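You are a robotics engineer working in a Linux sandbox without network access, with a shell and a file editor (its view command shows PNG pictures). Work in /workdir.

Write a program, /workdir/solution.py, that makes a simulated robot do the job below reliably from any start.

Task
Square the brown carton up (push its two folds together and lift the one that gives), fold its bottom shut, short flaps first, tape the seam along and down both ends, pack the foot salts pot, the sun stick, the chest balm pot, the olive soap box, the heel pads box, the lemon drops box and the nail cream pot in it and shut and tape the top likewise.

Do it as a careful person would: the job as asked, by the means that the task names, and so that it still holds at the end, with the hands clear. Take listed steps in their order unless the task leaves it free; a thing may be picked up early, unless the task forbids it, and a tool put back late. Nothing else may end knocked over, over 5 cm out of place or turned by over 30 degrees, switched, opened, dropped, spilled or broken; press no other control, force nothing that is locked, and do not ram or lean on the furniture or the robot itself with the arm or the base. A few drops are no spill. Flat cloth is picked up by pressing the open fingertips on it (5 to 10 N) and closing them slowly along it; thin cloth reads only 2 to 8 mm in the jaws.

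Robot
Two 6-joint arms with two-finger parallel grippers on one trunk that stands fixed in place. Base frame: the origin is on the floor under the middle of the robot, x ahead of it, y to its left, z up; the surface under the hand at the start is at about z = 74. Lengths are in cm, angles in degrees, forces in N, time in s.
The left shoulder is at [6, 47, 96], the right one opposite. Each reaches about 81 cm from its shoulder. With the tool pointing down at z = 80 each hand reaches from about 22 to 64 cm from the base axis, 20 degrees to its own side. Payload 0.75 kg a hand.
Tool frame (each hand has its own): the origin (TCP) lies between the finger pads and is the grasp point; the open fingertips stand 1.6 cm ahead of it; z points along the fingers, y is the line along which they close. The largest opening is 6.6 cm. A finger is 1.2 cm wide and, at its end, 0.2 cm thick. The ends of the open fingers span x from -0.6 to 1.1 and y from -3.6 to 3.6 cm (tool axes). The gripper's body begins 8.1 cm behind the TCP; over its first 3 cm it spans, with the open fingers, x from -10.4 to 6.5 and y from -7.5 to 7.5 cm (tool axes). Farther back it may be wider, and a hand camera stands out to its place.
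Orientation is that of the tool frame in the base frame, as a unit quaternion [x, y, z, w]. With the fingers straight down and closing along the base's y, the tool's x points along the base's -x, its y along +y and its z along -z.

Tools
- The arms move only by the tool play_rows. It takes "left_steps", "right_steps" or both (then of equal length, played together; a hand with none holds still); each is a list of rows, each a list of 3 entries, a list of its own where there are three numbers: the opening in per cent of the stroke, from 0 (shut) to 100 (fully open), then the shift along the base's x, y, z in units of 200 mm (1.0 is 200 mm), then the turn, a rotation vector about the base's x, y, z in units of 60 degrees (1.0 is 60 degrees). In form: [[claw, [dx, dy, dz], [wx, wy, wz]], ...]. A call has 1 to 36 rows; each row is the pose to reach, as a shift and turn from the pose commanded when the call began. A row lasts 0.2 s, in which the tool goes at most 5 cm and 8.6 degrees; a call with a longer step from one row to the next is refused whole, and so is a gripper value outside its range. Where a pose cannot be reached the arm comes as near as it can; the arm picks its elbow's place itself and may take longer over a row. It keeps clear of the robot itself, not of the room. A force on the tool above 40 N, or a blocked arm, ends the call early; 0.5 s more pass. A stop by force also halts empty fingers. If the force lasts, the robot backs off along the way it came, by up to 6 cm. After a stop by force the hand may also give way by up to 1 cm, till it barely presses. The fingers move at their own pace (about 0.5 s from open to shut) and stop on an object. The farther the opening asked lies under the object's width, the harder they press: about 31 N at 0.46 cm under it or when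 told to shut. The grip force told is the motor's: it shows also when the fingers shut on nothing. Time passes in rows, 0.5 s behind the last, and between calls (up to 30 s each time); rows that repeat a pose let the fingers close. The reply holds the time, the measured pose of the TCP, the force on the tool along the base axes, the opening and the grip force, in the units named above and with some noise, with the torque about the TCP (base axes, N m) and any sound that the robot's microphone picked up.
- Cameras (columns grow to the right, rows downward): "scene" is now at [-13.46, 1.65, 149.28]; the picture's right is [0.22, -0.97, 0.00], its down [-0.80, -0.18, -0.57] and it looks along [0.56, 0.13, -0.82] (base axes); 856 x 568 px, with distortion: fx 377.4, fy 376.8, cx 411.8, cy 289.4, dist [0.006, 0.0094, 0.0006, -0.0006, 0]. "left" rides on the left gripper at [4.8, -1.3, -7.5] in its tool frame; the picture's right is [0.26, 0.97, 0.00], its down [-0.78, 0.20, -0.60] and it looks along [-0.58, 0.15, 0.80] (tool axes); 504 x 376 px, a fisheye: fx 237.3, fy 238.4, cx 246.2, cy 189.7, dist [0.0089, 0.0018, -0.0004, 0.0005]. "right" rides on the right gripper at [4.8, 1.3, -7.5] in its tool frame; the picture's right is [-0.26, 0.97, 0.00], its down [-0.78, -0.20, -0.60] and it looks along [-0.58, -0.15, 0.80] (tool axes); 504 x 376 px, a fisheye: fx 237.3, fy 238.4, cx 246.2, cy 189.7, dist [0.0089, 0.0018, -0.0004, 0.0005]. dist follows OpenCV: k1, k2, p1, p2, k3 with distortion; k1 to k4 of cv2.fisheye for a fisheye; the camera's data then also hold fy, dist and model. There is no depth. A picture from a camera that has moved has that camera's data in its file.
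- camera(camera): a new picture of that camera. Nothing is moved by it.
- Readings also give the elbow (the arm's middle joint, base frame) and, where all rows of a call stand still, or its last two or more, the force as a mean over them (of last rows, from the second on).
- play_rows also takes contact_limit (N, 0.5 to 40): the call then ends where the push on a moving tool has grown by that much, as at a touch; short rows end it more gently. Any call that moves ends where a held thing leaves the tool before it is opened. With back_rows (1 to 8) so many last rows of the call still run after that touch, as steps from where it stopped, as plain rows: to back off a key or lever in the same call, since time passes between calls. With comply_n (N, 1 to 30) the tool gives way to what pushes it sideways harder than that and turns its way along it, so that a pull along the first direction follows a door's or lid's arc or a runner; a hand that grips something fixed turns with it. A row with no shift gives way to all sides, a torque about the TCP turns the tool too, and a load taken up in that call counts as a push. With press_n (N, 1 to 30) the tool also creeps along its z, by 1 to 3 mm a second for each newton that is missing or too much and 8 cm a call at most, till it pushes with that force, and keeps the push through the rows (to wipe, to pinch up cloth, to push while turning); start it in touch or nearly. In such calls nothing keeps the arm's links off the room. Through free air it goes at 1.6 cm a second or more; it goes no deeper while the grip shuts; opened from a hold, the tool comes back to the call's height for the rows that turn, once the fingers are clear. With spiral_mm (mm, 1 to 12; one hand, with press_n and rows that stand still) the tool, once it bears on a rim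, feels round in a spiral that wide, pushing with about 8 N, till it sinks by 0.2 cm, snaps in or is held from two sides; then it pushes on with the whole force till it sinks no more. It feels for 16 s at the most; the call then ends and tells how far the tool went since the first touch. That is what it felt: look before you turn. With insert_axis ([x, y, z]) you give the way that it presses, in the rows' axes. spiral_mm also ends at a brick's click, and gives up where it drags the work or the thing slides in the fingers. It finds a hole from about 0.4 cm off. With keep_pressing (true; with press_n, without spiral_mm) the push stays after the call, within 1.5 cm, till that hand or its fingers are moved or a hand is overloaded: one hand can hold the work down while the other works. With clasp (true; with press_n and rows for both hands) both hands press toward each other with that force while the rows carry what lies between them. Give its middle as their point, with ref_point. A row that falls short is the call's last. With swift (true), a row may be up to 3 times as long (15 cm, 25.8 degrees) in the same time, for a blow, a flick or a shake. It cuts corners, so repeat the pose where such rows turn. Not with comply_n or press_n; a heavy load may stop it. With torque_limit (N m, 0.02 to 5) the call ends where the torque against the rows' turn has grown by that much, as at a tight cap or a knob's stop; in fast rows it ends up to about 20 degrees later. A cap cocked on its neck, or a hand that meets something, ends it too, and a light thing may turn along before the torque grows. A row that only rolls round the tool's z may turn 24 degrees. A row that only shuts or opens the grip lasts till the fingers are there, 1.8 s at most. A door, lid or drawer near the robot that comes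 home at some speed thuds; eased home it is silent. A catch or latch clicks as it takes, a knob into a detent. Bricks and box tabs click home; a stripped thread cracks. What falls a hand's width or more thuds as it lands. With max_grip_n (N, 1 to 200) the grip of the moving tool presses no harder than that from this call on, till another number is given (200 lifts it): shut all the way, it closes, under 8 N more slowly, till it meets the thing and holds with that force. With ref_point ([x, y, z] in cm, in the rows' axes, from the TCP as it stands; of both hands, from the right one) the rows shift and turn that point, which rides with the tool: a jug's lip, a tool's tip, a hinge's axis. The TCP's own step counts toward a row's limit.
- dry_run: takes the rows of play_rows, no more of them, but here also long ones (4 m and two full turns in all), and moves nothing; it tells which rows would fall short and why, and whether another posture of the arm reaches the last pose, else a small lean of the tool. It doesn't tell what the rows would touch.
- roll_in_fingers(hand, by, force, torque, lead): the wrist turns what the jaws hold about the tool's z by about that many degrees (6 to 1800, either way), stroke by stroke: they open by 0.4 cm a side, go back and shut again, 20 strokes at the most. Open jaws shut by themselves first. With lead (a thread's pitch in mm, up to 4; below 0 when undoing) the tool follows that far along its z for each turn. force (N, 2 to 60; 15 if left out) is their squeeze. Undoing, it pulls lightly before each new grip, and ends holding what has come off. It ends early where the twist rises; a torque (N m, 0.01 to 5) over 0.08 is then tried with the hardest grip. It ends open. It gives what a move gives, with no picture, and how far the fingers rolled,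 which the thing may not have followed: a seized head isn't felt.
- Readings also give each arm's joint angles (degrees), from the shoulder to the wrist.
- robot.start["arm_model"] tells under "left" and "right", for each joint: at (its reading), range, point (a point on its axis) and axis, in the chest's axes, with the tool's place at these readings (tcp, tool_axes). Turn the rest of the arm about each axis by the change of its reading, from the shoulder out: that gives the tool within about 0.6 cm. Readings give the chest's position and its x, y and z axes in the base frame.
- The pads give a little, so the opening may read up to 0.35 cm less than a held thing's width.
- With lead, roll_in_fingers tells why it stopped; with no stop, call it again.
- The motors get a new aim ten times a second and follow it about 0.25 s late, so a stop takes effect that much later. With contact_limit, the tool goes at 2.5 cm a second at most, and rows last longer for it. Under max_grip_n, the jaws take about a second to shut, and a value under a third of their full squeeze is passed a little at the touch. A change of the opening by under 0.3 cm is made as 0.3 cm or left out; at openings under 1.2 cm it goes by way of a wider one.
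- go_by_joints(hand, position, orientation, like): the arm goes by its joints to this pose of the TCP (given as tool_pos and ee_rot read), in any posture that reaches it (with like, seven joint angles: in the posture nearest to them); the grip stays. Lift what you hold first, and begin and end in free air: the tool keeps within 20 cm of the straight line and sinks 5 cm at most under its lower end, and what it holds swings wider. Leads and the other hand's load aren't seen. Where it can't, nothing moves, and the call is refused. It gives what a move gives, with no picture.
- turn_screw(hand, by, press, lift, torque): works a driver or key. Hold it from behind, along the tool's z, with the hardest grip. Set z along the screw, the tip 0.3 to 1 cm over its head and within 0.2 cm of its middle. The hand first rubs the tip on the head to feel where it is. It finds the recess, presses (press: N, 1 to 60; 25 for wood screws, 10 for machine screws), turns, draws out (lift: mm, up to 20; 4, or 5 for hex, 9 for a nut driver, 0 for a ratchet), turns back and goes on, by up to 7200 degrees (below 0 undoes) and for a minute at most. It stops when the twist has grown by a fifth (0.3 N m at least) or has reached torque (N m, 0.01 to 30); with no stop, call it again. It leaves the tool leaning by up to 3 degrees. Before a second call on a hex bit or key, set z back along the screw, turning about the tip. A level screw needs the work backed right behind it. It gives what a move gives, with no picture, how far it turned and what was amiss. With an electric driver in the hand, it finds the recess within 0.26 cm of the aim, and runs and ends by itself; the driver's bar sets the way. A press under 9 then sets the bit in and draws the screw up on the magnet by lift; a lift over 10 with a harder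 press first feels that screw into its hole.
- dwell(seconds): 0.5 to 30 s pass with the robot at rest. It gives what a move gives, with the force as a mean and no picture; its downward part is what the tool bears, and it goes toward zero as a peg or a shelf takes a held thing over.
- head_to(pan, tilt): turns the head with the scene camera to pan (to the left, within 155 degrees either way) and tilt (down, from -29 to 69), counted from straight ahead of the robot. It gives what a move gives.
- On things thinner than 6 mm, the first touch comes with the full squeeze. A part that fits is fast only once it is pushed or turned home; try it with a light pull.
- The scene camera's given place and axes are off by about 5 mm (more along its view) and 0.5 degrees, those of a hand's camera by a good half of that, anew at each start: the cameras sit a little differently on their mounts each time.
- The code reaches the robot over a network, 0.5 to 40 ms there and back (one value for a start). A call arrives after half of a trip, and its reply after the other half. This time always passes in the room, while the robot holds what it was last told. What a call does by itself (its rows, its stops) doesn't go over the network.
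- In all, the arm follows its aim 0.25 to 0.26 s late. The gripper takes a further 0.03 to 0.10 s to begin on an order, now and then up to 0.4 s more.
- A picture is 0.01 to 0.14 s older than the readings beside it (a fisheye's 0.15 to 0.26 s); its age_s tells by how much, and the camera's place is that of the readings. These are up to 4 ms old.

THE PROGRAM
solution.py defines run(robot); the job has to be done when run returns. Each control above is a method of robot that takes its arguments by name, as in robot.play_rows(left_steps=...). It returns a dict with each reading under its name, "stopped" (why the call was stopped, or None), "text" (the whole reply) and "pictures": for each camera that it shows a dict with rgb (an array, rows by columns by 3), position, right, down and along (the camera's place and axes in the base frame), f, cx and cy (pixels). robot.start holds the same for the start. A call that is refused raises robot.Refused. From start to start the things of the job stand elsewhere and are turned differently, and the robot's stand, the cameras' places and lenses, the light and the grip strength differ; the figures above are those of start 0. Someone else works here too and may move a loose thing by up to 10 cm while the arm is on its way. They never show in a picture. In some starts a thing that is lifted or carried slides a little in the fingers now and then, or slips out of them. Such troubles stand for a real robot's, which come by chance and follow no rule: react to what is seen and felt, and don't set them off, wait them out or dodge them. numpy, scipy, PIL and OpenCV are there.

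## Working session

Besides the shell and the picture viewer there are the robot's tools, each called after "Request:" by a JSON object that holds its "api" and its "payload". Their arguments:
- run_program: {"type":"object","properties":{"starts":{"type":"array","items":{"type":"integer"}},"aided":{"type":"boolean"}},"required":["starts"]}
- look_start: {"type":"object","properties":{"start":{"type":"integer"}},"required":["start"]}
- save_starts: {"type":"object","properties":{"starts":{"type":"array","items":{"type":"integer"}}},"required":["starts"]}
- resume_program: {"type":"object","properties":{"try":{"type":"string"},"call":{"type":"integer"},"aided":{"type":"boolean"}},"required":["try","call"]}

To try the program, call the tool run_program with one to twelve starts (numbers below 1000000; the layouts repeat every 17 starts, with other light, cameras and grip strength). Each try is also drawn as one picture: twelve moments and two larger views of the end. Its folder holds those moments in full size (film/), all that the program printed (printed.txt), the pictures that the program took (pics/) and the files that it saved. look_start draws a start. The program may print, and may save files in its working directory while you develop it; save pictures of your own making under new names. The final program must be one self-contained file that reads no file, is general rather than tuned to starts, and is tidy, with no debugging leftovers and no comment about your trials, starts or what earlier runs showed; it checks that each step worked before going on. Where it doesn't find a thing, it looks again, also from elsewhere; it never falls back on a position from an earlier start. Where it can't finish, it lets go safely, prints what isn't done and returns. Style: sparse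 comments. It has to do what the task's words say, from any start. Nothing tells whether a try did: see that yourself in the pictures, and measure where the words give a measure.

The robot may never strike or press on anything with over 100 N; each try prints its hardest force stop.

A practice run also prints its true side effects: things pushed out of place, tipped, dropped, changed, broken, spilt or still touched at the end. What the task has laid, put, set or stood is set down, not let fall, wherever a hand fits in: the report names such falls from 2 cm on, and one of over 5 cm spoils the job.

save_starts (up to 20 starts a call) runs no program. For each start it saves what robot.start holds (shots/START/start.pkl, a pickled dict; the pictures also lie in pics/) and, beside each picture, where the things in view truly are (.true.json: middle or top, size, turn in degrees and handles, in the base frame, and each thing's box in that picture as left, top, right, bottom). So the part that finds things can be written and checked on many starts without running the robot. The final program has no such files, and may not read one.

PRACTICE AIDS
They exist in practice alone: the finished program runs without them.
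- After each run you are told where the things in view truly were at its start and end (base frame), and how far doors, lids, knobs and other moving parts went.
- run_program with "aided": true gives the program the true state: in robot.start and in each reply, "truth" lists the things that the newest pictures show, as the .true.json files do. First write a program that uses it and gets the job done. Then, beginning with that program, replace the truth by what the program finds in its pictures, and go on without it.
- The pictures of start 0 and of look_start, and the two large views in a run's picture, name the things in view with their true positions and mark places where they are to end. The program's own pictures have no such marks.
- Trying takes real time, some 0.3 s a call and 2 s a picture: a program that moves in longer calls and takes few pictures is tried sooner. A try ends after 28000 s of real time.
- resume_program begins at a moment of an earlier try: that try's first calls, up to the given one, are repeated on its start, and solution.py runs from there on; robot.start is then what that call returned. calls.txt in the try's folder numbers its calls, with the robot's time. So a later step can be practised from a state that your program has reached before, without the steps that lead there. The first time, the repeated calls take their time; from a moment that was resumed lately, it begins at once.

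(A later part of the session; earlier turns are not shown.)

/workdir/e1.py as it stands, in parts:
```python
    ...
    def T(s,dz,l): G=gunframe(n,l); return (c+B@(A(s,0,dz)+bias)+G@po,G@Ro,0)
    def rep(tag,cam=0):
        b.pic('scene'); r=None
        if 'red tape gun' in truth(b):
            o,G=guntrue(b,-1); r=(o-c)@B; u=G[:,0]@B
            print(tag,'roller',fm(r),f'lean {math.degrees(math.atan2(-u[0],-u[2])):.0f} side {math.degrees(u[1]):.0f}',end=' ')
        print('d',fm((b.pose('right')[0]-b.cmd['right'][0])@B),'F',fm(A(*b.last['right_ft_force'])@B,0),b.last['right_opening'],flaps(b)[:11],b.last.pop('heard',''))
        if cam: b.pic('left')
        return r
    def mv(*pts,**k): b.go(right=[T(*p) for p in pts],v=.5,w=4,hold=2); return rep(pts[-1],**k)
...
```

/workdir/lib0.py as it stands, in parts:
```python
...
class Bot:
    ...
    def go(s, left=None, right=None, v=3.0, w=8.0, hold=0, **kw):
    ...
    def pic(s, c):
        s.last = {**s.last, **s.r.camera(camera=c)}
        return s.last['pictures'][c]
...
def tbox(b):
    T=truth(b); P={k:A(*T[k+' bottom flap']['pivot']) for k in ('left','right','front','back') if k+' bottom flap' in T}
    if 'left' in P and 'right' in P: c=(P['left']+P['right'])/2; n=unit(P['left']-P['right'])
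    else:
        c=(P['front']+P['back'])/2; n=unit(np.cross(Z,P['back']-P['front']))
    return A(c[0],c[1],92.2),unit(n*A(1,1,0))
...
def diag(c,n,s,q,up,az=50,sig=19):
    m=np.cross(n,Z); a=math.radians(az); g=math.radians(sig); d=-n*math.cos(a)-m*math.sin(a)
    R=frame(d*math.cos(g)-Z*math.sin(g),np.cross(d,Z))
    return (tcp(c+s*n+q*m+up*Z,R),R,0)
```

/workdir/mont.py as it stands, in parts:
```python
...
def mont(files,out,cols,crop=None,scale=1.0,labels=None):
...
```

```bash
cd /workdir; ls; ls runs | tail -5; cat e1.py; ls runs/044*/ runs/044*/pics
```

```text
e1.py
k1.py
k2.py
k3.py
k4.py
k5.py
kin.py
lib0.py
mk.py
mont.py
pics
runs
shots
solution.py
start0
sv.py
tools.py
v
040_start3
041_start3
042_start3
043_start3
044_start3
def run(robot):
    b=Bot(robot); b.pic('scene')
    po,Ro=A(-19.02,3.35,-1.22),frame([.57,0,-.82],[0,-1,0])
    c,n=A(37.4,-9.35,92.2),unit(A(-.85,.53,0)); m=np.cross(n,Z); B=np.column_stack([n,m,Z])
    bias=A(0,.2,3.3)
    def T(s,dz,l): G=gunframe(n,l); return (c+B@(A(s,0,dz)+bias)+G@po,G@Ro,0)
    def rep(tag,cam=0):
        b.pic('scene'); r=None
        if 'red tape gun' in truth(b):
            o,G=guntrue(b,-1); r=(o-c)@B; u=G[:,0]@B
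            print(tag,'roller',fm(r),f'lean {math.degrees(math.atan2(-u[0],-u[2])):.0f} side {math.degrees(u[1]):.0f}',end=' ')
        print('d',fm((b.pose('right')[0]-b.cmd['right'][0])@B),'F',fm(A(*b.last['right_ft_force'])@B,0),b.last['right_opening'],flaps(b)[:11],b.last.pop('heard',''))
        if cam: b.pic('left')
        return r
    def mv(*pts,**k): b.go(right=[T(*p) for p in pts],v=.5,w=4,hold=2); return rep(pts[-1],**k)
    b.go(right=[T(-3,3,45),T(-10,3,10)],v=2); bias[1]=0
    mv((-10,-1,10)); mv((-8.5,-1,10)); mv((-8.5,-2,10)); mv((-7,-2,10)); mv((-7,-3,10)); mv((-5.5,-3,10),cam=1); mv((-5.5,-4,10)); mv((-4,-4,10),cam=1);  mv((-2,-4,10),cam=1)
    mv((-2,4,10),cam=1)
runs/044_start3/:
calls.txt
film
film.png
log.pkl
pics
printed.txt
solution.py

runs/044_start3/pics:
289_left.json
289_left.png
290_scene.json
290_scene.png
293_scene.json
293_scene.png
295_scene.json
295_scene.png
297_scene.json
297_scene.png
299_scene.json
299_scene.png
301_scene.json
301_scene.png
303_scene.json
303_scene.png
304_left.json
304_left.png
306_scene.json
306_scene.png
308_scene.json
308_scene.png
309_left.json
309_left.png
311_scene.json
311_scene.png
312_left.json
312_left.png
314_scene.json
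314_scene.png
315_left.json
315_left.png
```

```bash
cd /workdir; cat lib0.py; cat mk.py; cat sv.py; cat mont.py; cat tools.py
```

```text
import numpy as np, cv2, math, pickle
from scipy.spatial.transform import Rotation as Rot
np.set_printoptions(precision=2, suppress=True, linewidth=160)
A = lambda *a: np.array(a, float)
def unit(v):
    v = np.asarray(v, float); return v / np.linalg.norm(v)
def frame(z, y):
    z = unit(z); y = np.asarray(y, float); y = unit(y - z * (y @ z))
    return np.column_stack([np.cross(y, z), y, z])
def rot(axis, deg):
    return Rot.from_rotvec(unit(axis) * math.radians(deg)).as_matrix()
DOWN = frame([0, 0, -1], [0, 1, 0])
class Bot:
    def __init__(s, robot):
        s.r = robot; s.last = robot.start
        s.cmd = {h: s.pose(h) for h in ('left', 'right')}
        s.grip = {h: min(100, s.last[h + '_opening'] / 6.59 * 100) for h in ('left', 'right')}
        if RESUME: s.cmd = {h: (np.array(p), np.array(R)) for h, (p, R) in RESUME[0].items()}; s.grip = RESUME[1]
    def pose(s, h):
        return np.array(s.last[h + '_tool_pos']), Rot.from_quat(s.last[h + '_ee_rot']).as_matrix()
    def path(s, h, way, v, w):
        p, R = s.cmd[h]; g = s.grip[h]; out = []
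        for q, Q, gg in way:
            q = p if q is None else np.asarray(q, float); Q = R if Q is None else Q; gg = g if gg is None else gg
            rv = Rot.from_matrix(Q @ R.T).as_rotvec()
            n = max(1, math.ceil(np.linalg.norm(q - p) / v - 1e-6), math.ceil(math.degrees(np.linalg.norm(rv)) / w - 1e-6))
            for i in range(1, n + 1):
                out.append((p + (q - p) * i / n, Rot.from_rotvec(rv * i / n).as_matrix() @ R, gg))
            p, R, g = q, Q, gg
        return out
    def go(s, left=None, right=None, v=3.0, w=8.0, hold=0, **kw):
        P = {h: s.path(h, way, v, w) for h, way in (('left', left), ('right', right)) if way}
        n = max(len(x) for x in P.values()) + hold
        for h in P: P[h] += [P[h][-1]] * (n - len(P[h]))
        for k in range(0, n, 36):
            args = {}
            for h in P:
                p0, R0 = s.cmd[h]
                args[h + '_steps'] = [[float(g), ((p - p0) / 20).tolist(), (Rot.from_matrix(R @ R0.T).as_rotvec() / math.radians(60)).tolist()] for p, R, g in P[h][k:k + 36]]
            s.last = s.r.play_rows(**args, **kw)
            for h in P:
                p, R, g = P[h][k:k + 36][-1]
                s.cmd[h] = (p, R); s.grip[h] = g
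            if s.last['stopped']:
                print('STOP', s.last['stopped'][:90])
                for h in SIDE: s.cmd[h] = s.pose(h)
            with open('log.pkl', 'ab') as f: pickle.dump((dict(s.cmd), {k: v for k, v in s.last.items() if k not in ('pictures', 'text')}, dict(s.grip)), f)
            if s.last['stopped']: break
        return s.last
    def pic(s, c):
        s.last = {**s.last, **s.r.camera(camera=c)}
        return s.last['pictures'][c]
SIDE = {'left': 1, 'right': -1}
def Ry(a): return rot([0, 1, 0], a)
def Rz(a): return rot([0, 0, 1], a)
def Rx(a): return rot([1, 0, 0], a)
def ik(h, p, R, flip=False):
    w = np.asarray(p, float) - 20 * R[:, 2] - A(6, 47 * SIDE[h], 96)
    q0 = math.degrees(math.atan2(w[1], w[0])); r = math.hypot(w[0], w[1]); d = np.linalg.norm(w)
    L1, L2 = 30.585, 30.0
    c = (d * d - L1 * L1 - L2 * L2) / (2 * L1 * L2)
    if c > 1: return None
    e = math.acos(max(-1, c))
    a = math.atan2(r, w[2]) - math.atan2(L2 * math.sin(e), L1 + L2 * math.cos(e))
    q1 = math.degrees(a) - 11.22; q2 = math.degrees(e) + 11.22
    M = (Rz(q0) @ Ry(q1 + q2)).T @ R
    q4 = math.degrees(math.acos(np.clip(M[2, 2], -1, 1)))
    q3 = math.degrees(math.atan2(M[1, 2], M[0, 2])); q5 = math.degrees(math.atan2(M[2, 1], -M[2, 0]))
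    if flip: q3, q4, q5 = (q3 + 360) % 360 - 180, -q4, (q5 + 360) % 360 - 180
    k = -SIDE[h]
    return A(k * q0, q1, q2, k * q3, q4, k * q5)
LO = A(-175, -104, 2, -175, -105, -175); HI = A(175, 70, 178, 175, 126, 175)
def margin(q):
    return -99 if q is None else min((q - LO).min(), (HI - q).min(), q[2] - 14)
def camframe(h):
    k = SIDE[h]
    return A(4.8, -1.3 * k, -7.5), np.column_stack([unit([.26 * k, .97, 0]), unit([-.78, .2 * k, -.6]), unit([-.58, .15 * k, .8])])
def project(c, P):
    P = np.atleast_2d(np.asarray(P, float)) - c['position']
    x, y, z = P @ c['right'], P @ c['down'], P @ c['along']
    k = c['dist']
    if c['model'] == 'fisheye':
        r = np.hypot(x, y) + 1e-9; t = np.arctan2(r, z); t2 = t * t
        s = t * (1 + t2 * (k[0] + t2 * (k[1] + t2 * (k[2] + t2 * k[3])))) / r
        u, v = x * s, y * s
    else:
        x, y = x / z, y / z; r2 = x * x + y * y
        s = 1 + r2 * (k[0] + r2 * (k[1] + r2 * k[4]))
        u = x * s + 2 * k[2] * x * y + k[3] * (r2 + 2 * x * x); v = y * s + k[2] * (r2 + 2 * y * y) + 2 * k[3] * x * y
    return np.stack([c['f'] * u + c['cx'], c['fy'] * v + c['cy']], -1)
def rays(c, uv):
    uv = np.atleast_2d(np.asarray(uv, float)).reshape(-1, 1, 2)
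    K = np.array([[c['f'], 0, c['cx']], [0, c['fy'], c['cy']], [0, 0, 1]])
    if c['model'] == 'fisheye': n = cv2.fisheye.undistortPoints(uv, K, np.asarray(c['dist'], float))[:, 0]
    else: n = cv2.undistortPoints(uv, K, np.asarray(c['dist'], float))[:, 0]
    d = n[:, :1] * c['right'] + n[:, 1:] * c['down'] + c['along']
    return d / np.linalg.norm(d, axis=1, keepdims=True)
def on_z(c, uv, z):
    d = rays(c, uv)
    return c['position'] + d * ((z - c['position'][2]) / d[:, 2:3])
def truth(b):
    return {t['name'].replace('brown carton ', ''): t for t in b.last.get('truth', [])}
def ang(b):
    T = truth(b)
    for n in ('left wall', 'right wall'):
        if n in T: return T[n]['now']
    return 180 - T['back wall']['now'] if 'back wall' in T else -1
def fm(v, n=1): return '(' + ','.join(f'{x:.{n}f}' for x in v) + ')'
def say(b, tag='', hs=('left', 'right')):
    L = b.last; s = f"[{tag}] t{L['time_s']}"
    for h in hs:
        s += f" {h[0]}:d{fm(b.pose(h)[0]-b.cmd[h][0])} F{fm(L[h+'_ft_force'],0)} o{L[h+'_opening']:.1f}"
    T = truth(b)
    s += f' | a={ang(b):.0f} ' + ' '.join(f"{''.join(w[0] for w in n.split()[:2])}={t['now']:.0f}" for n, t in sorted(T.items()) if 'flap' in n and abs(t['now']) > 1.5)
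    if 'brown carton' in T: t = T['brown carton']; s += f" C{t['centre']} y{t['yaw']} t{t['tilt']}"
    for k in L:
        if 'sound' in k or 'hear' in k: s += f' {k}:{L[k]}'
    print(s)
def fk(h, q):
    k = -SIDE[h]
    R0 = Rz(k * q[0]); R1 = R0 @ Ry(q[1]); R2 = R1 @ Ry(q[2]); R3 = R2 @ Rz(k * q[3]); R4 = R3 @ Ry(q[4]); R5 = R4 @ Rz(k * q[5])
    s = A(6, 47 * SIDE[h], 96); e = s + R1 @ A(5.955, 0, 30); w = e + 30 * R2[:, 2]; p = w + 20 * R5[:, 2]
    ax = [k * R0[:, 2], R0[:, 1], R0[:, 1], k * R2[:, 2], R3[:, 1], k * R4[:, 2]]
    J = np.array([np.r_[np.cross(a, p - o) / 100, a] for a, o in zip(ax, (s, s, e, w, w, w))]).T
    return p, R5, J, e, w
def tcp(tip,R): return np.array(tip,float)-1.6*R[:,2]
def lookat(h,eye,target,up=(0,0,1)):
    cp,C=camframe(h); a=unit(np.array(target,float)-eye); r=unit(np.cross(a,up)); W=np.column_stack([r,np.cross(a,r),a])
    U,_,Vt=np.linalg.svd(W@C.T); R=U@Vt
    return np.array(eye,float)-R@cp,R
def gunsay(b,tag):
    T=truth(b)
    s=f"[{tag}] t{b.last['time_s']} d{fm(b.pose('right')[0]-b.cmd['right'][0])} F{fm(b.last['right_ft_force'],0)} M{fm(b.last['right_wrist_torque'],2)} o{b.last['right_opening']:.2f} g{b.last['right_grip_force']:.0f}"
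    for n,t in T.items():
        if 'tape' in n: s+=' '+str({k:v for k,v in t.items() if k not in('box',)})
    print(s)
def gunframe(t,lean):
    t=unit(t); l=math.radians(lean); z=A(0,0,1)
    u=-(z*math.cos(l)+t*math.sin(l)); v=z*math.sin(l)-t*math.cos(l)
    return np.column_stack([u,v,np.cross(u,v)])
def guntrue(b,sg=1):
    t=truth(b)['red tape gun']; p,R=b.pose('right'); h=A(*t['handles'][0]); d=A(*t['centre'])-h
    v=R[:,1]*sg; u=unit(d-(d@v)*v); G=np.column_stack([u,v,np.cross(u,v)])
    return h+23.5*u-3.3*v,G
def flaps(b):
    return ' '.join(f"{''.join(w[0] for w in n.split()[:2])}={t['now']:.0f}" for n,t in sorted(truth(b).items()) if 'flap' in n)
def joints(b,h): return np.delete(A(*b.last[h+'_joint angles']),2)
def jway(b,h,*poses,n=24):
    q=ik(h,*b.cmd[h]); q=joints(b,h) if q is None else q; out=[]
    for p,R,g in poses:
        q1=ik(h,p,R); assert margin(q1)>0,(h,p,q1)
        m=max(1,math.ceil(np.abs(q1-q).max()/4))
        out+=[(*fk(h,q+(q1-q)*i/m)[:2],g) for i in range(1,m+1)]; q=q1
    return out
def chk(h,way,tag=''):
    Q=[ik(h,p,R) for p,R,g in way]
    if any(q is None for q in Q): print(tag,h,'UNREACHABLE',[i for i,q in enumerate(Q) if q is None]); return
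    Q=np.array(Q); print(tag,h,'min',fm(Q.min(0),0),'max',fm(Q.max(0),0))
Z=A(0,0,1)
def tbox(b):
    T=truth(b); P={k:A(*T[k+' bottom flap']['pivot']) for k in ('left','right','front','back') if k+' bottom flap' in T}
    if 'left' in P and 'right' in P: c=(P['left']+P['right'])/2; n=unit(P['left']-P['right'])
    else:
        c=(P['front']+P['back'])/2; n=unit(np.cross(Z,P['back']-P['front']))
    return A(c[0],c[1],92.2),unit(n*A(1,1,0))
def yawn(yaw): return A(-math.sin(math.radians(yaw)),math.cos(math.radians(yaw)),0)
def strad(c,n,h,i,up,s,rho,w,far=0,sig=26):
    m=np.cross(n,Z)*(-1 if far else 1); f=-1 if far else 1
    k=SIDE[h]; g=math.radians(sig); p=math.radians(rho)
    z=-k*n*math.cos(g)-Z*math.sin(g); u=-k*n*math.sin(g)+Z*math.cos(g)
    e=-m*math.cos(p)+u*math.sin(p); R=frame(z,k*e*f)
    return (tcp(c+k*(11.2-i)*n-(7.5-s)*m+up*Z+e*(w/2+.1),R),R,min(100,w/.066))
def holdpose(c,n,i,up,w,sig=24):
    g=math.radians(sig); R=frame(-n*math.cos(g)-Z*math.sin(g),-np.cross(n,Z))
    return (tcp(c+(11.2-i)*n+up*Z,R),R,min(100,w/.066))
def edgepinch(c,n,h,far,th,g,i=3.2,r=5.8,sig=20):
    k=SIDE[h]; f=1 if far else -1; m=np.cross(n,Z); t=math.radians(th); s=math.radians(sig)
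    a=Z*math.cos(t)-f*m*math.sin(t); z=-k*n*math.cos(s)-a*math.sin(s); R=frame(z,np.cross(z,a))
    return (tcp(c+.4*Z+7.7*f*m+r*a+k*(11.2-i)*n,R),R,g)
def flat(c,n,h,i,q,up,w,sig=24):
    k=SIDE[h]; g=math.radians(sig); m=np.cross(n,Z); R=frame(-k*n*math.cos(g)-Z*math.sin(g),-k*m)
    return (tcp(c+k*(11.2-i)*n+q*m+up*Z,R),R,min(100,w/.066))
def guntrue(b,sg=1):
    t=truth(b)['red tape gun']; p,R=b.pose('right'); h=A(*t['handles'][0]); d=unit(A(*t['centre'])-h)
    w=unit(np.cross(d,R[:,1]*sg)); u=rot(w,-10.2)@d; G=np.column_stack([u,np.cross(w,u),w])
    return h+23.5*u-3.3*G[:,1],G
def ikn(h,p,R,q0):
    best=None
    for f in (0,1):
        q=ik(h,p,R,f)
        if q is None or margin(q)<=0: continue
        d=np.abs(q-q0).max()+(100 if margin(q)<10 else 0)
        if best is None or d<best[0]: best=(d,q)
    assert best,(h,p,ik(h,p,R))
    return best[1]
def jway(b,h,*poses,step=5):
    q=ikn(h,*b.cmd[h],joints(b,h)); out=[]
    for p,R,g in poses:
        q1=ikn(h,p,R,q); m=max(1,math.ceil(np.abs(q1-q).max()/step))
        out+=[(*fk(h,q+(q1-q)*i/m)[:2],g) for i in range(1,m+1)]; q=q1
    return out
def diag(c,n,s,q,up,az=50,sig=19):
    m=np.cross(n,Z); a=math.radians(az); g=math.radians(sig); d=-n*math.cos(a)-m*math.sin(a)
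    R=frame(d*math.cos(g)-Z*math.sin(g),np.cross(d,Z))
    return (tcp(c+s*n+q*m+up*Z,R),R,0)
import sys,glob,pickle,re
from tools import readlog
import numpy as np
# mk.py [run call]: build solution.py from lib0.py + e1.py with the command state at that call
src=open('lib0.py').read()+'\n'
st='RESUME=None\n'
if len(sys.argv)>2:
    run=glob.glob(f'runs/{int(sys.argv[1]):03d}_*')[0]; call=int(sys.argv[2])
    t=float([l.split()[1] for l in open(run+'/calls.txt') if l.split()[0]==str(call)][0])
    L=[e for e in readlog(run) if e[1]['time_s']<=t+.05]
    cmd,last=L[-1][:2]; grip=L[-1][2] if len(L[-1])>2 else {h:0 if last[h+'_grip_force']>20 else last[h+'_opening']/.066 for h in cmd}
    st='RESUME='+repr(({h:(p.tolist(),R.tolist()) for h,(p,R) in cmd.items()},{h:min(100,g) for h,g in grip.items()}))+'\n'
open('solution.py','w').write(src+st+open('e1.py').read())
import sys
from tools import *
# sv.py run slice [f] [target]
run=sys.argv[1] if len(sys.argv)>1 and sys.argv[1]!='-' else lastrun()
if not run.startswith('runs'): run=glob.glob(f'runs/{int(run):03d}_*')[0]
sel=eval('slice('+sys.argv[2].replace(':',',')+')') if len(sys.argv)>2 else slice(1,None)
f=float(sys.argv[3]) if len(sys.argv)>3 else 620
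tg=eval(sys.argv[4]) if len(sys.argv)>4 else [36,-11,90]
fs=sorted(glob.glob(run+'/pics/*.png'),key=lambda s:int(s.split('/')[-1].split('_')[0]))[sel]
mont([upright(load(x),tg,f=f,w=480,h=350) if 'scene' in x else Image.open(x).resize((469,350)) for x in fs],'v/a.png',3 if len(fs)>4 else 2,labels=[x.split('/')[-1] for x in fs])
import sys
from PIL import Image, ImageDraw
def mont(files,out,cols,crop=None,scale=1.0,labels=None):
    ims=[]
    for i,f in enumerate(files):
        im=Image.open(f).convert('RGB') if isinstance(f,str) else f
        if crop: im=im.crop(crop)
        if scale!=1: im=im.resize((int(im.width*scale),int(im.height*scale)),Image.LANCZOS)
        d=ImageDraw.Draw(im); d.text((3,3),str(labels[i] if labels else (f if isinstance(f,str) else i))[-40:],fill=(255,255,0))
        ims.append(im)
    w=max(i.width for i in ims);h=max(i.height for i in ims)
    rows=(len(ims)+cols-1)//cols
    M=Image.new('RGB',(w*cols,h*rows))
    for i,im in enumerate(ims): M.paste(im,((i%cols)*w,(i//cols)*h))
    M.save(out)
from lib0 import *
from mont import *
import json,glob
def load(f):
    c=json.load(open(f.replace('.png','.json')))
    for k in ('position','right','down','along','dist'): c[k]=np.array(c[k],float)
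    c['rgb']=np.array(Image.open(f).convert('RGB')); return c
def ortho(c,x0,x1,y0,y1,z,ppc=10):
    xs=x1-np.arange(int((x1-x0)*ppc))/ppc; ys=y1-np.arange(int((y1-y0)*ppc))/ppc
    X,Y=np.meshgrid(xs,ys,indexing='ij')
    uv=project(c,np.stack([X.ravel(),Y.ravel(),np.full(X.size,z)],1)).astype(np.float32).reshape(*X.shape,2)
    return cv2.remap(c['rgb'],uv[...,0],uv[...,1],cv2.INTER_CUBIC)
def upright(c,target=None,f=450,w=640,h=480):
    a=c['along'] if target is None else unit(np.array(target)-c['position'])
    r=np.cross(a,[0,0,1]); r=unit(r) if np.linalg.norm(r)>.15 else A(0,-1,0); r=unit(r-a*(r@a)); d=np.cross(a,r)
    U,V=np.meshgrid(np.arange(w)-w/2,np.arange(h)-h/2)
    P=c['position']+(U[...,None]*r+V[...,None]*d+f*a).reshape(-1,3)
    uv=project(c,P).astype(np.float32).reshape(h,w,2)
    return Image.fromarray(cv2.remap(c['rgb'],uv[...,0],uv[...,1],cv2.INTER_CUBIC))
def lastrun(): return sorted(glob.glob('runs/*'))[-1]
def readlog(run):
    out=[]
    with open(run+'/log.pkl','rb') as f:
        while True:
            try: out.append(pickle.load(f))
            except EOFError: return out
```

```bash
cd /workdir; cat runs/044_start3/printed.txt; python3 -c "
from tools import *
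fs=['runs/044_start3/pics/%s_left.png'%k for k in (304,309,312,315)]
mont(fs,'v/a.png',2,scale=1.4)
"
```

```text
(-10, -1, 10) roller (-10.0,0.6,1.8) lean 10 side 1 d (0.1,0.4,-0.4) F (-3,10,7) 2.18 bb=90 fb=90 rip
(-8.5, -1, 10) roller (-9.2,0.6,1.7) lean 11 side 1 d (-0.4,0.3,-0.5) F (-4,9,7) 2.18 bb=90 fb=90 
(-8.5, -2, 10) roller (-9.4,0.6,1.7) lean 12 side 1 d (-0.3,0.2,0.5) F (-3,7,11) 2.18 bb=90 fb=90 
(-7, -2, 10) roller (-8.5,0.2,1.8) lean 13 side -0 d (-0.6,0.2,0.5) F (-5,7,11) 2.18 bb=90 fb=90 rip
(-7, -3, 10) roller (-8.5,0.2,1.8) lean 14 side -0 d (-0.5,0.1,1.4) F (-3,7,16) 2.18 bb=90 fb=90 
(-5.5, -3, 10) roller (-7.6,0.2,1.7) lean 15 side 0 d (-0.7,0.0,1.3) F (-6,5,14) 2.18 bb=90 fb=90 
(-5.5, -4, 10) roller (-7.6,0.3,1.7) lean 15 side 0 d (-0.7,0.1,2.3) F (-3,5,19) 2.18 bb=90 fb=90 
(-4, -4, 10) roller (-7.5,0.0,1.8) lean 19 side -0 d (-0.9,0.1,2.2) F (-4,5,17) 2.19 bb=90 fb=90 
(-2, -4, 10) roller (-6.1,-0.0,1.8) lean 20 side -0 d (-1.0,0.0,2.1) F (-4,4,17) 2.21 bb=90 fb=90 rip
(-2, 4, 10) roller (-2.1,-1.0,6.1) lean 11 side -3 d (0.1,0.0,-1.4) F (3,-9,-10) 2.18 bb=90 fb=90 rip
```

View /workdir/v/a.png

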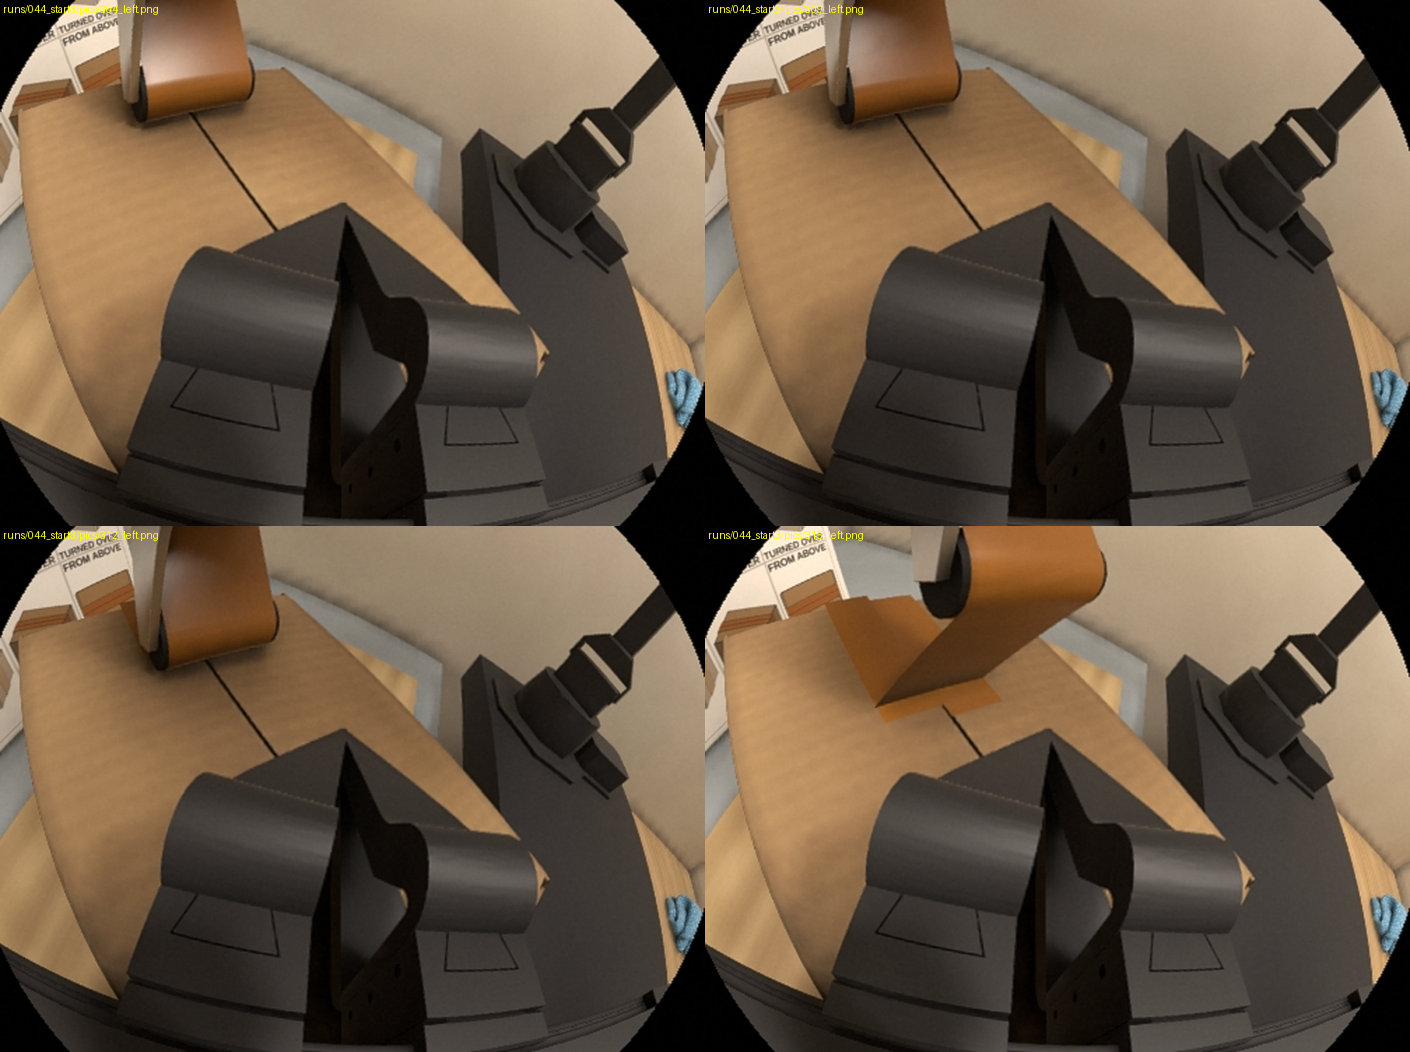

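```bash
cd /workdir; cat runs/043_start3/printed.txt | head -40; sed -n '/^def run/,$p' runs/043_start3/solution.py; sed -n 225,240p runs/043_start3/calls.txt | cut -c1-150
```

```text
(-14, -4.5, 0) roller (-14.0,0.3,-3.9) lean -0 side -1 d (-0.2,0.3,-2.5) F (-9,12,-3) 2.18 bb=90 fb=85 
(-10.3, -4.5, 0) roller (-12.8,-0.2,-3.7) lean 3 side -1 d (-1.5,-0.1,-2.2) F (-12,10,-4) 2.18 bb=90 fb=85 
(-10.3, -2, 0) roller (-12.8,-0.8,-2.0) lean 3 side -2 d (-1.5,-0.3,-3.0) F (-4,2,-11) 2.18 bb=90 fb=85 
(-10.3, 0, 0) roller (-12.7,-0.5,0.2) lean 3 side -2 d (-1.5,-0.1,-2.9) F (-4,2,-9) 2.18 bb=90 fb=85 
(-11, 1.5, 5) roller (-11.5,0.1,2.0) lean 6 side -2 d (-0.3,0.4,-2.7) F (-3,5,-5) 2.18 bb=90 fb=85 
(-11, 1.2, 25) roller (-10.8,0.6,2.3) lean 25 side 0 d (-0.0,0.5,-2.3) F (-5,12,-1) 2.18 bb=90 fb=85 
(-10.5, 0, 40) roller (-11.3,0.8,2.0) lean 42 side 1 d (-0.6,0.2,-1.7) F (-3,11,-2) 2.18 bb=90 fb=85 
(-8, -1.3, 45) roller (-8.2,1.2,2.1) lean 47 side 3 d (-0.2,-0.0,-0.3) F (-1,1,2) 2.18 bb=90 fb=88 
(-5.5, -1.3, 45) roller (-6.0,0.5,2.1) lean 48 side 3 d (-0.2,0.2,-0.4) F (-1,3,2) 2.18 bb=90 fb=89 
(-3, -1.3, 45) roller (-3.4,-0.2,1.8) lean 47 side 2 d (-0.2,-0.1,-0.6) F (-4,-6,-2) 2.18 bb=90 fb=90 
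def run(robot):
    b=Bot(robot); b.pic('scene')
    po,Ro=A(-19.02,3.35,-1.22),frame([.57,0,-.82],[0,-1,0])
    c,n=A(37.4,-9.35,92.2),unit(A(-.85,.53,0)); m=np.cross(n,Z); B=np.column_stack([n,m,Z])
    bias=A(0,.2,3.3)
    def T(s,dz,l): G=gunframe(n,l); return (c+B@(A(s,0,dz)+bias)+G@po,G@Ro,0)
    def rep(tag,cam=0):
        b.pic('scene'); r=None
        if 'red tape gun' in truth(b):
            o,G=guntrue(b,-1); r=(o-c)@B; u=G[:,0]@B
            print(tag,'roller',fm(r),f'lean {math.degrees(math.atan2(-u[0],-u[2])):.0f} side {math.degrees(u[1]):.0f}',end=' ')
        print('d',fm((b.pose('right')[0]-b.cmd['right'][0])@B),'F',fm(A(*b.last['right_ft_force'])@B,0),b.last['right_opening'],flaps(b)[:11],b.last.pop('heard',''))
        if cam: b.pic('left')
        return r
    def mv(*pts,**k): b.go(right=[T(*p) for p in pts],v=.5,w=4,hold=2); return rep(pts[-1],**k)
    b.go(right=[T(-16,4,10),T(-16,-4.5,0)],v=3); mv((-14,-4.5,0))
    mv((-10.3,-4.5,0)); mv((-10.3,-2,0)); mv((-10.3,0,0),cam=1); mv((-11,1.5,5)); mv((-11,1.2,25),cam=1); mv((-10.5,0,40),cam=1)
    for s in (-8,-5.5,-3):
        r=mv((s,-1.3,45),cam=1)
        if r is not None: bias[1]-=.6*r[1]
225 387.9 s camera
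226 390.0 s play_rows
227 390.1 s camera
228 390.1 s camera
229 392.2 s play_rows
230 392.2 s camera
231 392.3 s camera
```

```bash
cd /workdir; python3 - <<'E'
s=open('e1.py').read()
i=s.index("    b.go(right=[T(-3,3,45)")
s=s[:i]+'''    b.go(right=[T(-16,4,10),T(-16,-4.5,0)],v=3); mv((-14,-4.5,0))
    mv((-10.3,-4.5,0)); mv((-9.3,-4.5,0)); mv((-8.5,-4,0)); mv((-8.5,-2.5,0)); print(tbox(b))
    mv((-14,-4.5,0)); mv((-14.5,-4.5,-25)); mv((-12,-4.5,-25)); mv((-10.5,-4.5,-25)); mv((-9.5,-4.5,-25)); mv((-9.5,-2.5,-25)); b.pic('right'); mv((-9.5,0,-15));  mv((-9.5,0,0)); mv((-8,0,10),cam=1); mv((-5,-1,10),cam=1)
'''
open('e1.py','w').write(s)
E
python3 mk.py 43 231
```

```text
(no output)
```

Request:
{"api": "resume_program", "payload": {"try": "043_start3", "call": 231, "aided": true}}

```text
start 3: the program ran to its end; ended at 430 s after 35 calls; force stops 0; side effects: pk gun is still touched; pk carton back bottom is still touched; picture: runs/045_start3/film.png
truly, at the start (base frame, cm): foot salts pot middle [63.8, 16.5, 77.7], turned -75.0 degrees; brown carton inside top [36.1, 1.3, 82.7], turned -88.0 degrees; sun stick middle [45.9, -31.3, 78.8], turned -70.0 degrees; chest balm pot middle [45.6, 22.1, 77.0], turned -33.0 degrees; olive soap box middle [37.2, 29.0, 78.6], turned -160.0 degrees; heel pads box middle [58.2, -21.8, 78.4], turned 118.0 degrees; lemon drops box middle [31.8, -27.7, 77.9], turned 34.0 degrees; nail cream pot middle [31.4, 22.3, 77.4], turned 12.0 degrees; brown carton back bottom flap middle [32.2, -13.8, 76.0], turned to 0.0 degrees (shut 90.0, open 0.0); brown carton back wall middle [41.1, -13.5, 76.0], turned to 178.0 degrees (shut 90.0, open 0.0); packing board middle [40.8, -6.1, 74.4], turned -88.0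 degrees; brown carton front bottom flap middle [31.7, 1.2, 75.1], turned to 0.0 degrees (shut 90.0, open 0.0); brown carton back top flap middle [50.0, -13.3, 76.0], turned to 0.0 degrees (shut 90.0, open 0.0); brown carton left bottom flap middle [32.0, 4.7, 75.7], turned to 0.0 degrees (shut 90.0, open 0.0); brown carton left wall middle [40.5, 4.9, 75.7], turned to 2.0 degrees (shut 90.0, open 0.0); brown carton front top flap middle [49.5, 1.7, 75.1], turned to 0.0 degrees (shut 90.0, open 0.0)
truly, at the end (base frame, cm): brown carton middle [33.1, -15.7, 87.5], turned -32.0 degrees; foot salts pot middle [63.8, 16.5, 77.7], turned -75.0 degrees; brown carton inside top [37.2, -9.2, 92.0], turned -32.0 degrees; sun stick middle [46.0, -32.1, 78.8], turned -70.0 degrees; chest balm pot middle [46.4, 21.0, 77.0], turned -30.0 degrees; olive soap box middle [37.5, 28.2, 78.6], turned -160.0 degrees; heel pads box middle [58.3, -22.7, 78.4], turned 118.0 degrees; lemon drops box middle [32.0, -28.7, 77.9], turned 32.0 degrees; nail cream pot middle [31.7, 21.5, 77.4], turned 11.0 degrees; brown carton front bottom flap middle [35.1, -12.4, 92.6], turned to 90.3 degrees (shut 90.0, open 0.0); brown carton left bottom flap middle [31.2, -5.5, 92.2], turned to 90.0 degrees (shut 90.0, open 0.0); brown carton back bottom flap middle [39.8, -6.2, 92.6], turned to 90.3 degrees (shut 90.0, open 0.0); red tape gun middle [44.5, -13.0, 108.9], turned -19.0 degrees; brown carton back wall middle [41.8, -3.0, 87.5], turned to 92.6 degrees (shut 90.0, open 0.0); brown carton left wall middle [28.0, -3.4, 87.5], turned to 87.4 degrees (shut 90.0, open 0.0); brown carton front top flap middle [33.1, -15.6, 78.7], turned to 1.2 degrees (shut 90.0, open 0.0)
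truly, parts that move: brown carton back bottom flap turns from 90 (shut) to 0 (open) degrees: 0 at the start, 0 to 90.3 on the way, 90.3 at the end; brown carton back wall turns from 90 (shut) to 0 (open) degrees: 178 at the start, 92.6 to 178 on the way, 92.6 at the end; brown carton front bottom flap turns from 90 (shut) to 0 (open) degrees: 0 at the start, 0 to 90.3 on the way, 90.3 at the end; brown carton back top flap turns from 90 (shut) to 0 (open) degrees: 0 at the start, 0 to 0 on the way, 0 at the end; brown carton left bottom flap turns from 90 (shut) to 0 (open) degrees: 0 at the start, 0 to 90 on the way, 90 at the end; brown carton left wall turns from 90 (shut) to 0 (open) degrees: 2 at the start, 2 to 87.4 on the way, 87.4 at the end; brown carton front top flap turns from 90 (shut) to 0 (open) degrees: 0 at the start, 0 to 1.7 on the way, 1.2 at the end; brown carton left top flap turns from 90 (shut) to 0 (open) degrees: 0 at the start, 0 to 0 on the way, 0 at the end
(-14, -4.5, 0) roller (-14.1,0.4,-3.9) lean -0 side -0 d (-0.2,0.2,-2.5) F (-9,11,-3) 2.18 bb=90 fb=90 
(-10.3, -4.5, 0) roller (-12.8,-0.3,-3.7) lean 3 side -1 d (-1.6,-0.1,-2.2) F (-10,11,-2) 2.18 bb=90 fb=90 
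(-9.3, -4.5, 0) roller (-12.8,-0.2,-3.8) lean 5 side -0 d (-1.9,-0.2,-2.1) F (-11,10,-4) 2.19 bb=90 fb=90 
(-8.5, -4, 0) roller (-13.0,-0.2,-3.5) lean 8 side -1 d (-2.1,-0.2,-2.3) F (-12,10,-4) 2.19 bb=90 fb=90 rip
(-8.5, -2.5, 0) roller (-12.9,-0.6,-2.6) lean 8 side -1 d (-2.0,-0.4,-3.0) F (-5,2,-11) 2.19 bb=90 fb=90 rip
(array([37.45, -9.35, 92.2 ]), array([-0.85,  0.53,  0.  ]))
(-14, -4.5, 0) roller (-14.1,1.0,-3.0) lean 2 side 3 d (0.2,-0.2,-1.4) F (6,-9,-7) 2.18 bb=90 fb=90 
(-14.5, -4.5, -25) roller (-14.6,1.2,-3.5) lean -23 side 4 d (0.1,-0.1,-1.5) F (11,-9,-6) 2.18 bb=90 fb=90 
(-12, -4.5, -25) roller (-12.9,0.7,-4.7) lean -23 side 2 d (-0.7,-0.2,-2.9) F (-14,12,-4) 2.18 bb=90 fb=90 snap
(-10.5, -4.5, -25) roller (-12.6,0.4,-4.8) lean -22 side 3 d (-1.7,-0.6,-2.8) F (-15,11,-3) 2.18 bb=90 fb=90 
(-9.5, -4.5, -25) roller (-12.7,0.5,-5.1) lean -20 side 3 d (-2.1,-0.8,-2.6) F (-16,11,-3) 2.19 bb=90 fb=90 
(-9.5, -2.5, -25) roller (-12.8,0.6,-4.0) lean -19 side 3 d (-1.9,-0.7,-3.3) F (-6,1,-11) 2.19 bb=90 fb=90 
(-9.5, 0, -15) roller (-12.8,0.9,-0.7) lean -10 side 3 d (-1.8,-0.2,-2.9) F (-10,7,-5) 2.19 bb=90 fb=90 
(-9.5, 0, 0) roller (-12.4,1.3,0.8) lean 5 side 3 d (-1.4,0.1,-1.9) F (-10,12,1) 2.19 bb=90 fb=90 
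(-8, 0, 10) roller (-9.0,1.5,1.8) lean 13 side 3 d (-0.1,0.5,-1.3) F (-4,10,3) 2.19 bb=90 fb=90 rip
(-5, -1, 10) roller (-6.4,1.4,1.8) lean 13 side 3 d (-0.4,0.2,-0.3) F (-4,8,7) 2.19 bb=90 fb=90 rip, rip
```

```bash
cd /workdir; python3 - <<'E'
s=open('e1.py').read()
i=s.index("    def mv(")
s=s[:i]+'''    def mv(*pts,**k):
        b.go(right=[T(*p) for p in pts],v=.5,w=4,hold=2); r=rep(pts[-1],**k)
        if r is not None: bias[1]-=.5*r[1]
    b.go(right=[T(-16,4,10),T(-16,-4.5,0)],v=3); mv((-14,-4.5,0))
    mv((-8.5,-4.5,0)); mv((-8.5,-2.5,0)); mv((-8.5,-.5,0)); mv((-9,0,0)); mv((-7.5,-1,0)); mv((-5,-1.5,0)); mv((-2,-1.5,0),cam=1)
    b.go(left=[diag(c,n,2.5,-2,2),diag(c,n,0,5,2),diag(c,n,0,5,-1.5)],v=1,hold=2); rep('shift',cam=1)
    mv((2,-1.5,10)); mv((6,-1.5,20),cam=1); mv((10,-1.5,35)); mv((13,-1,45),cam=1); mv((14.5,-1,50)); mv((14,-5,50))
    print(tbox(b))
'''
open('e1.py','w').write(s)
E
python3 mk.py 43 231
```

```text
(no output)
```

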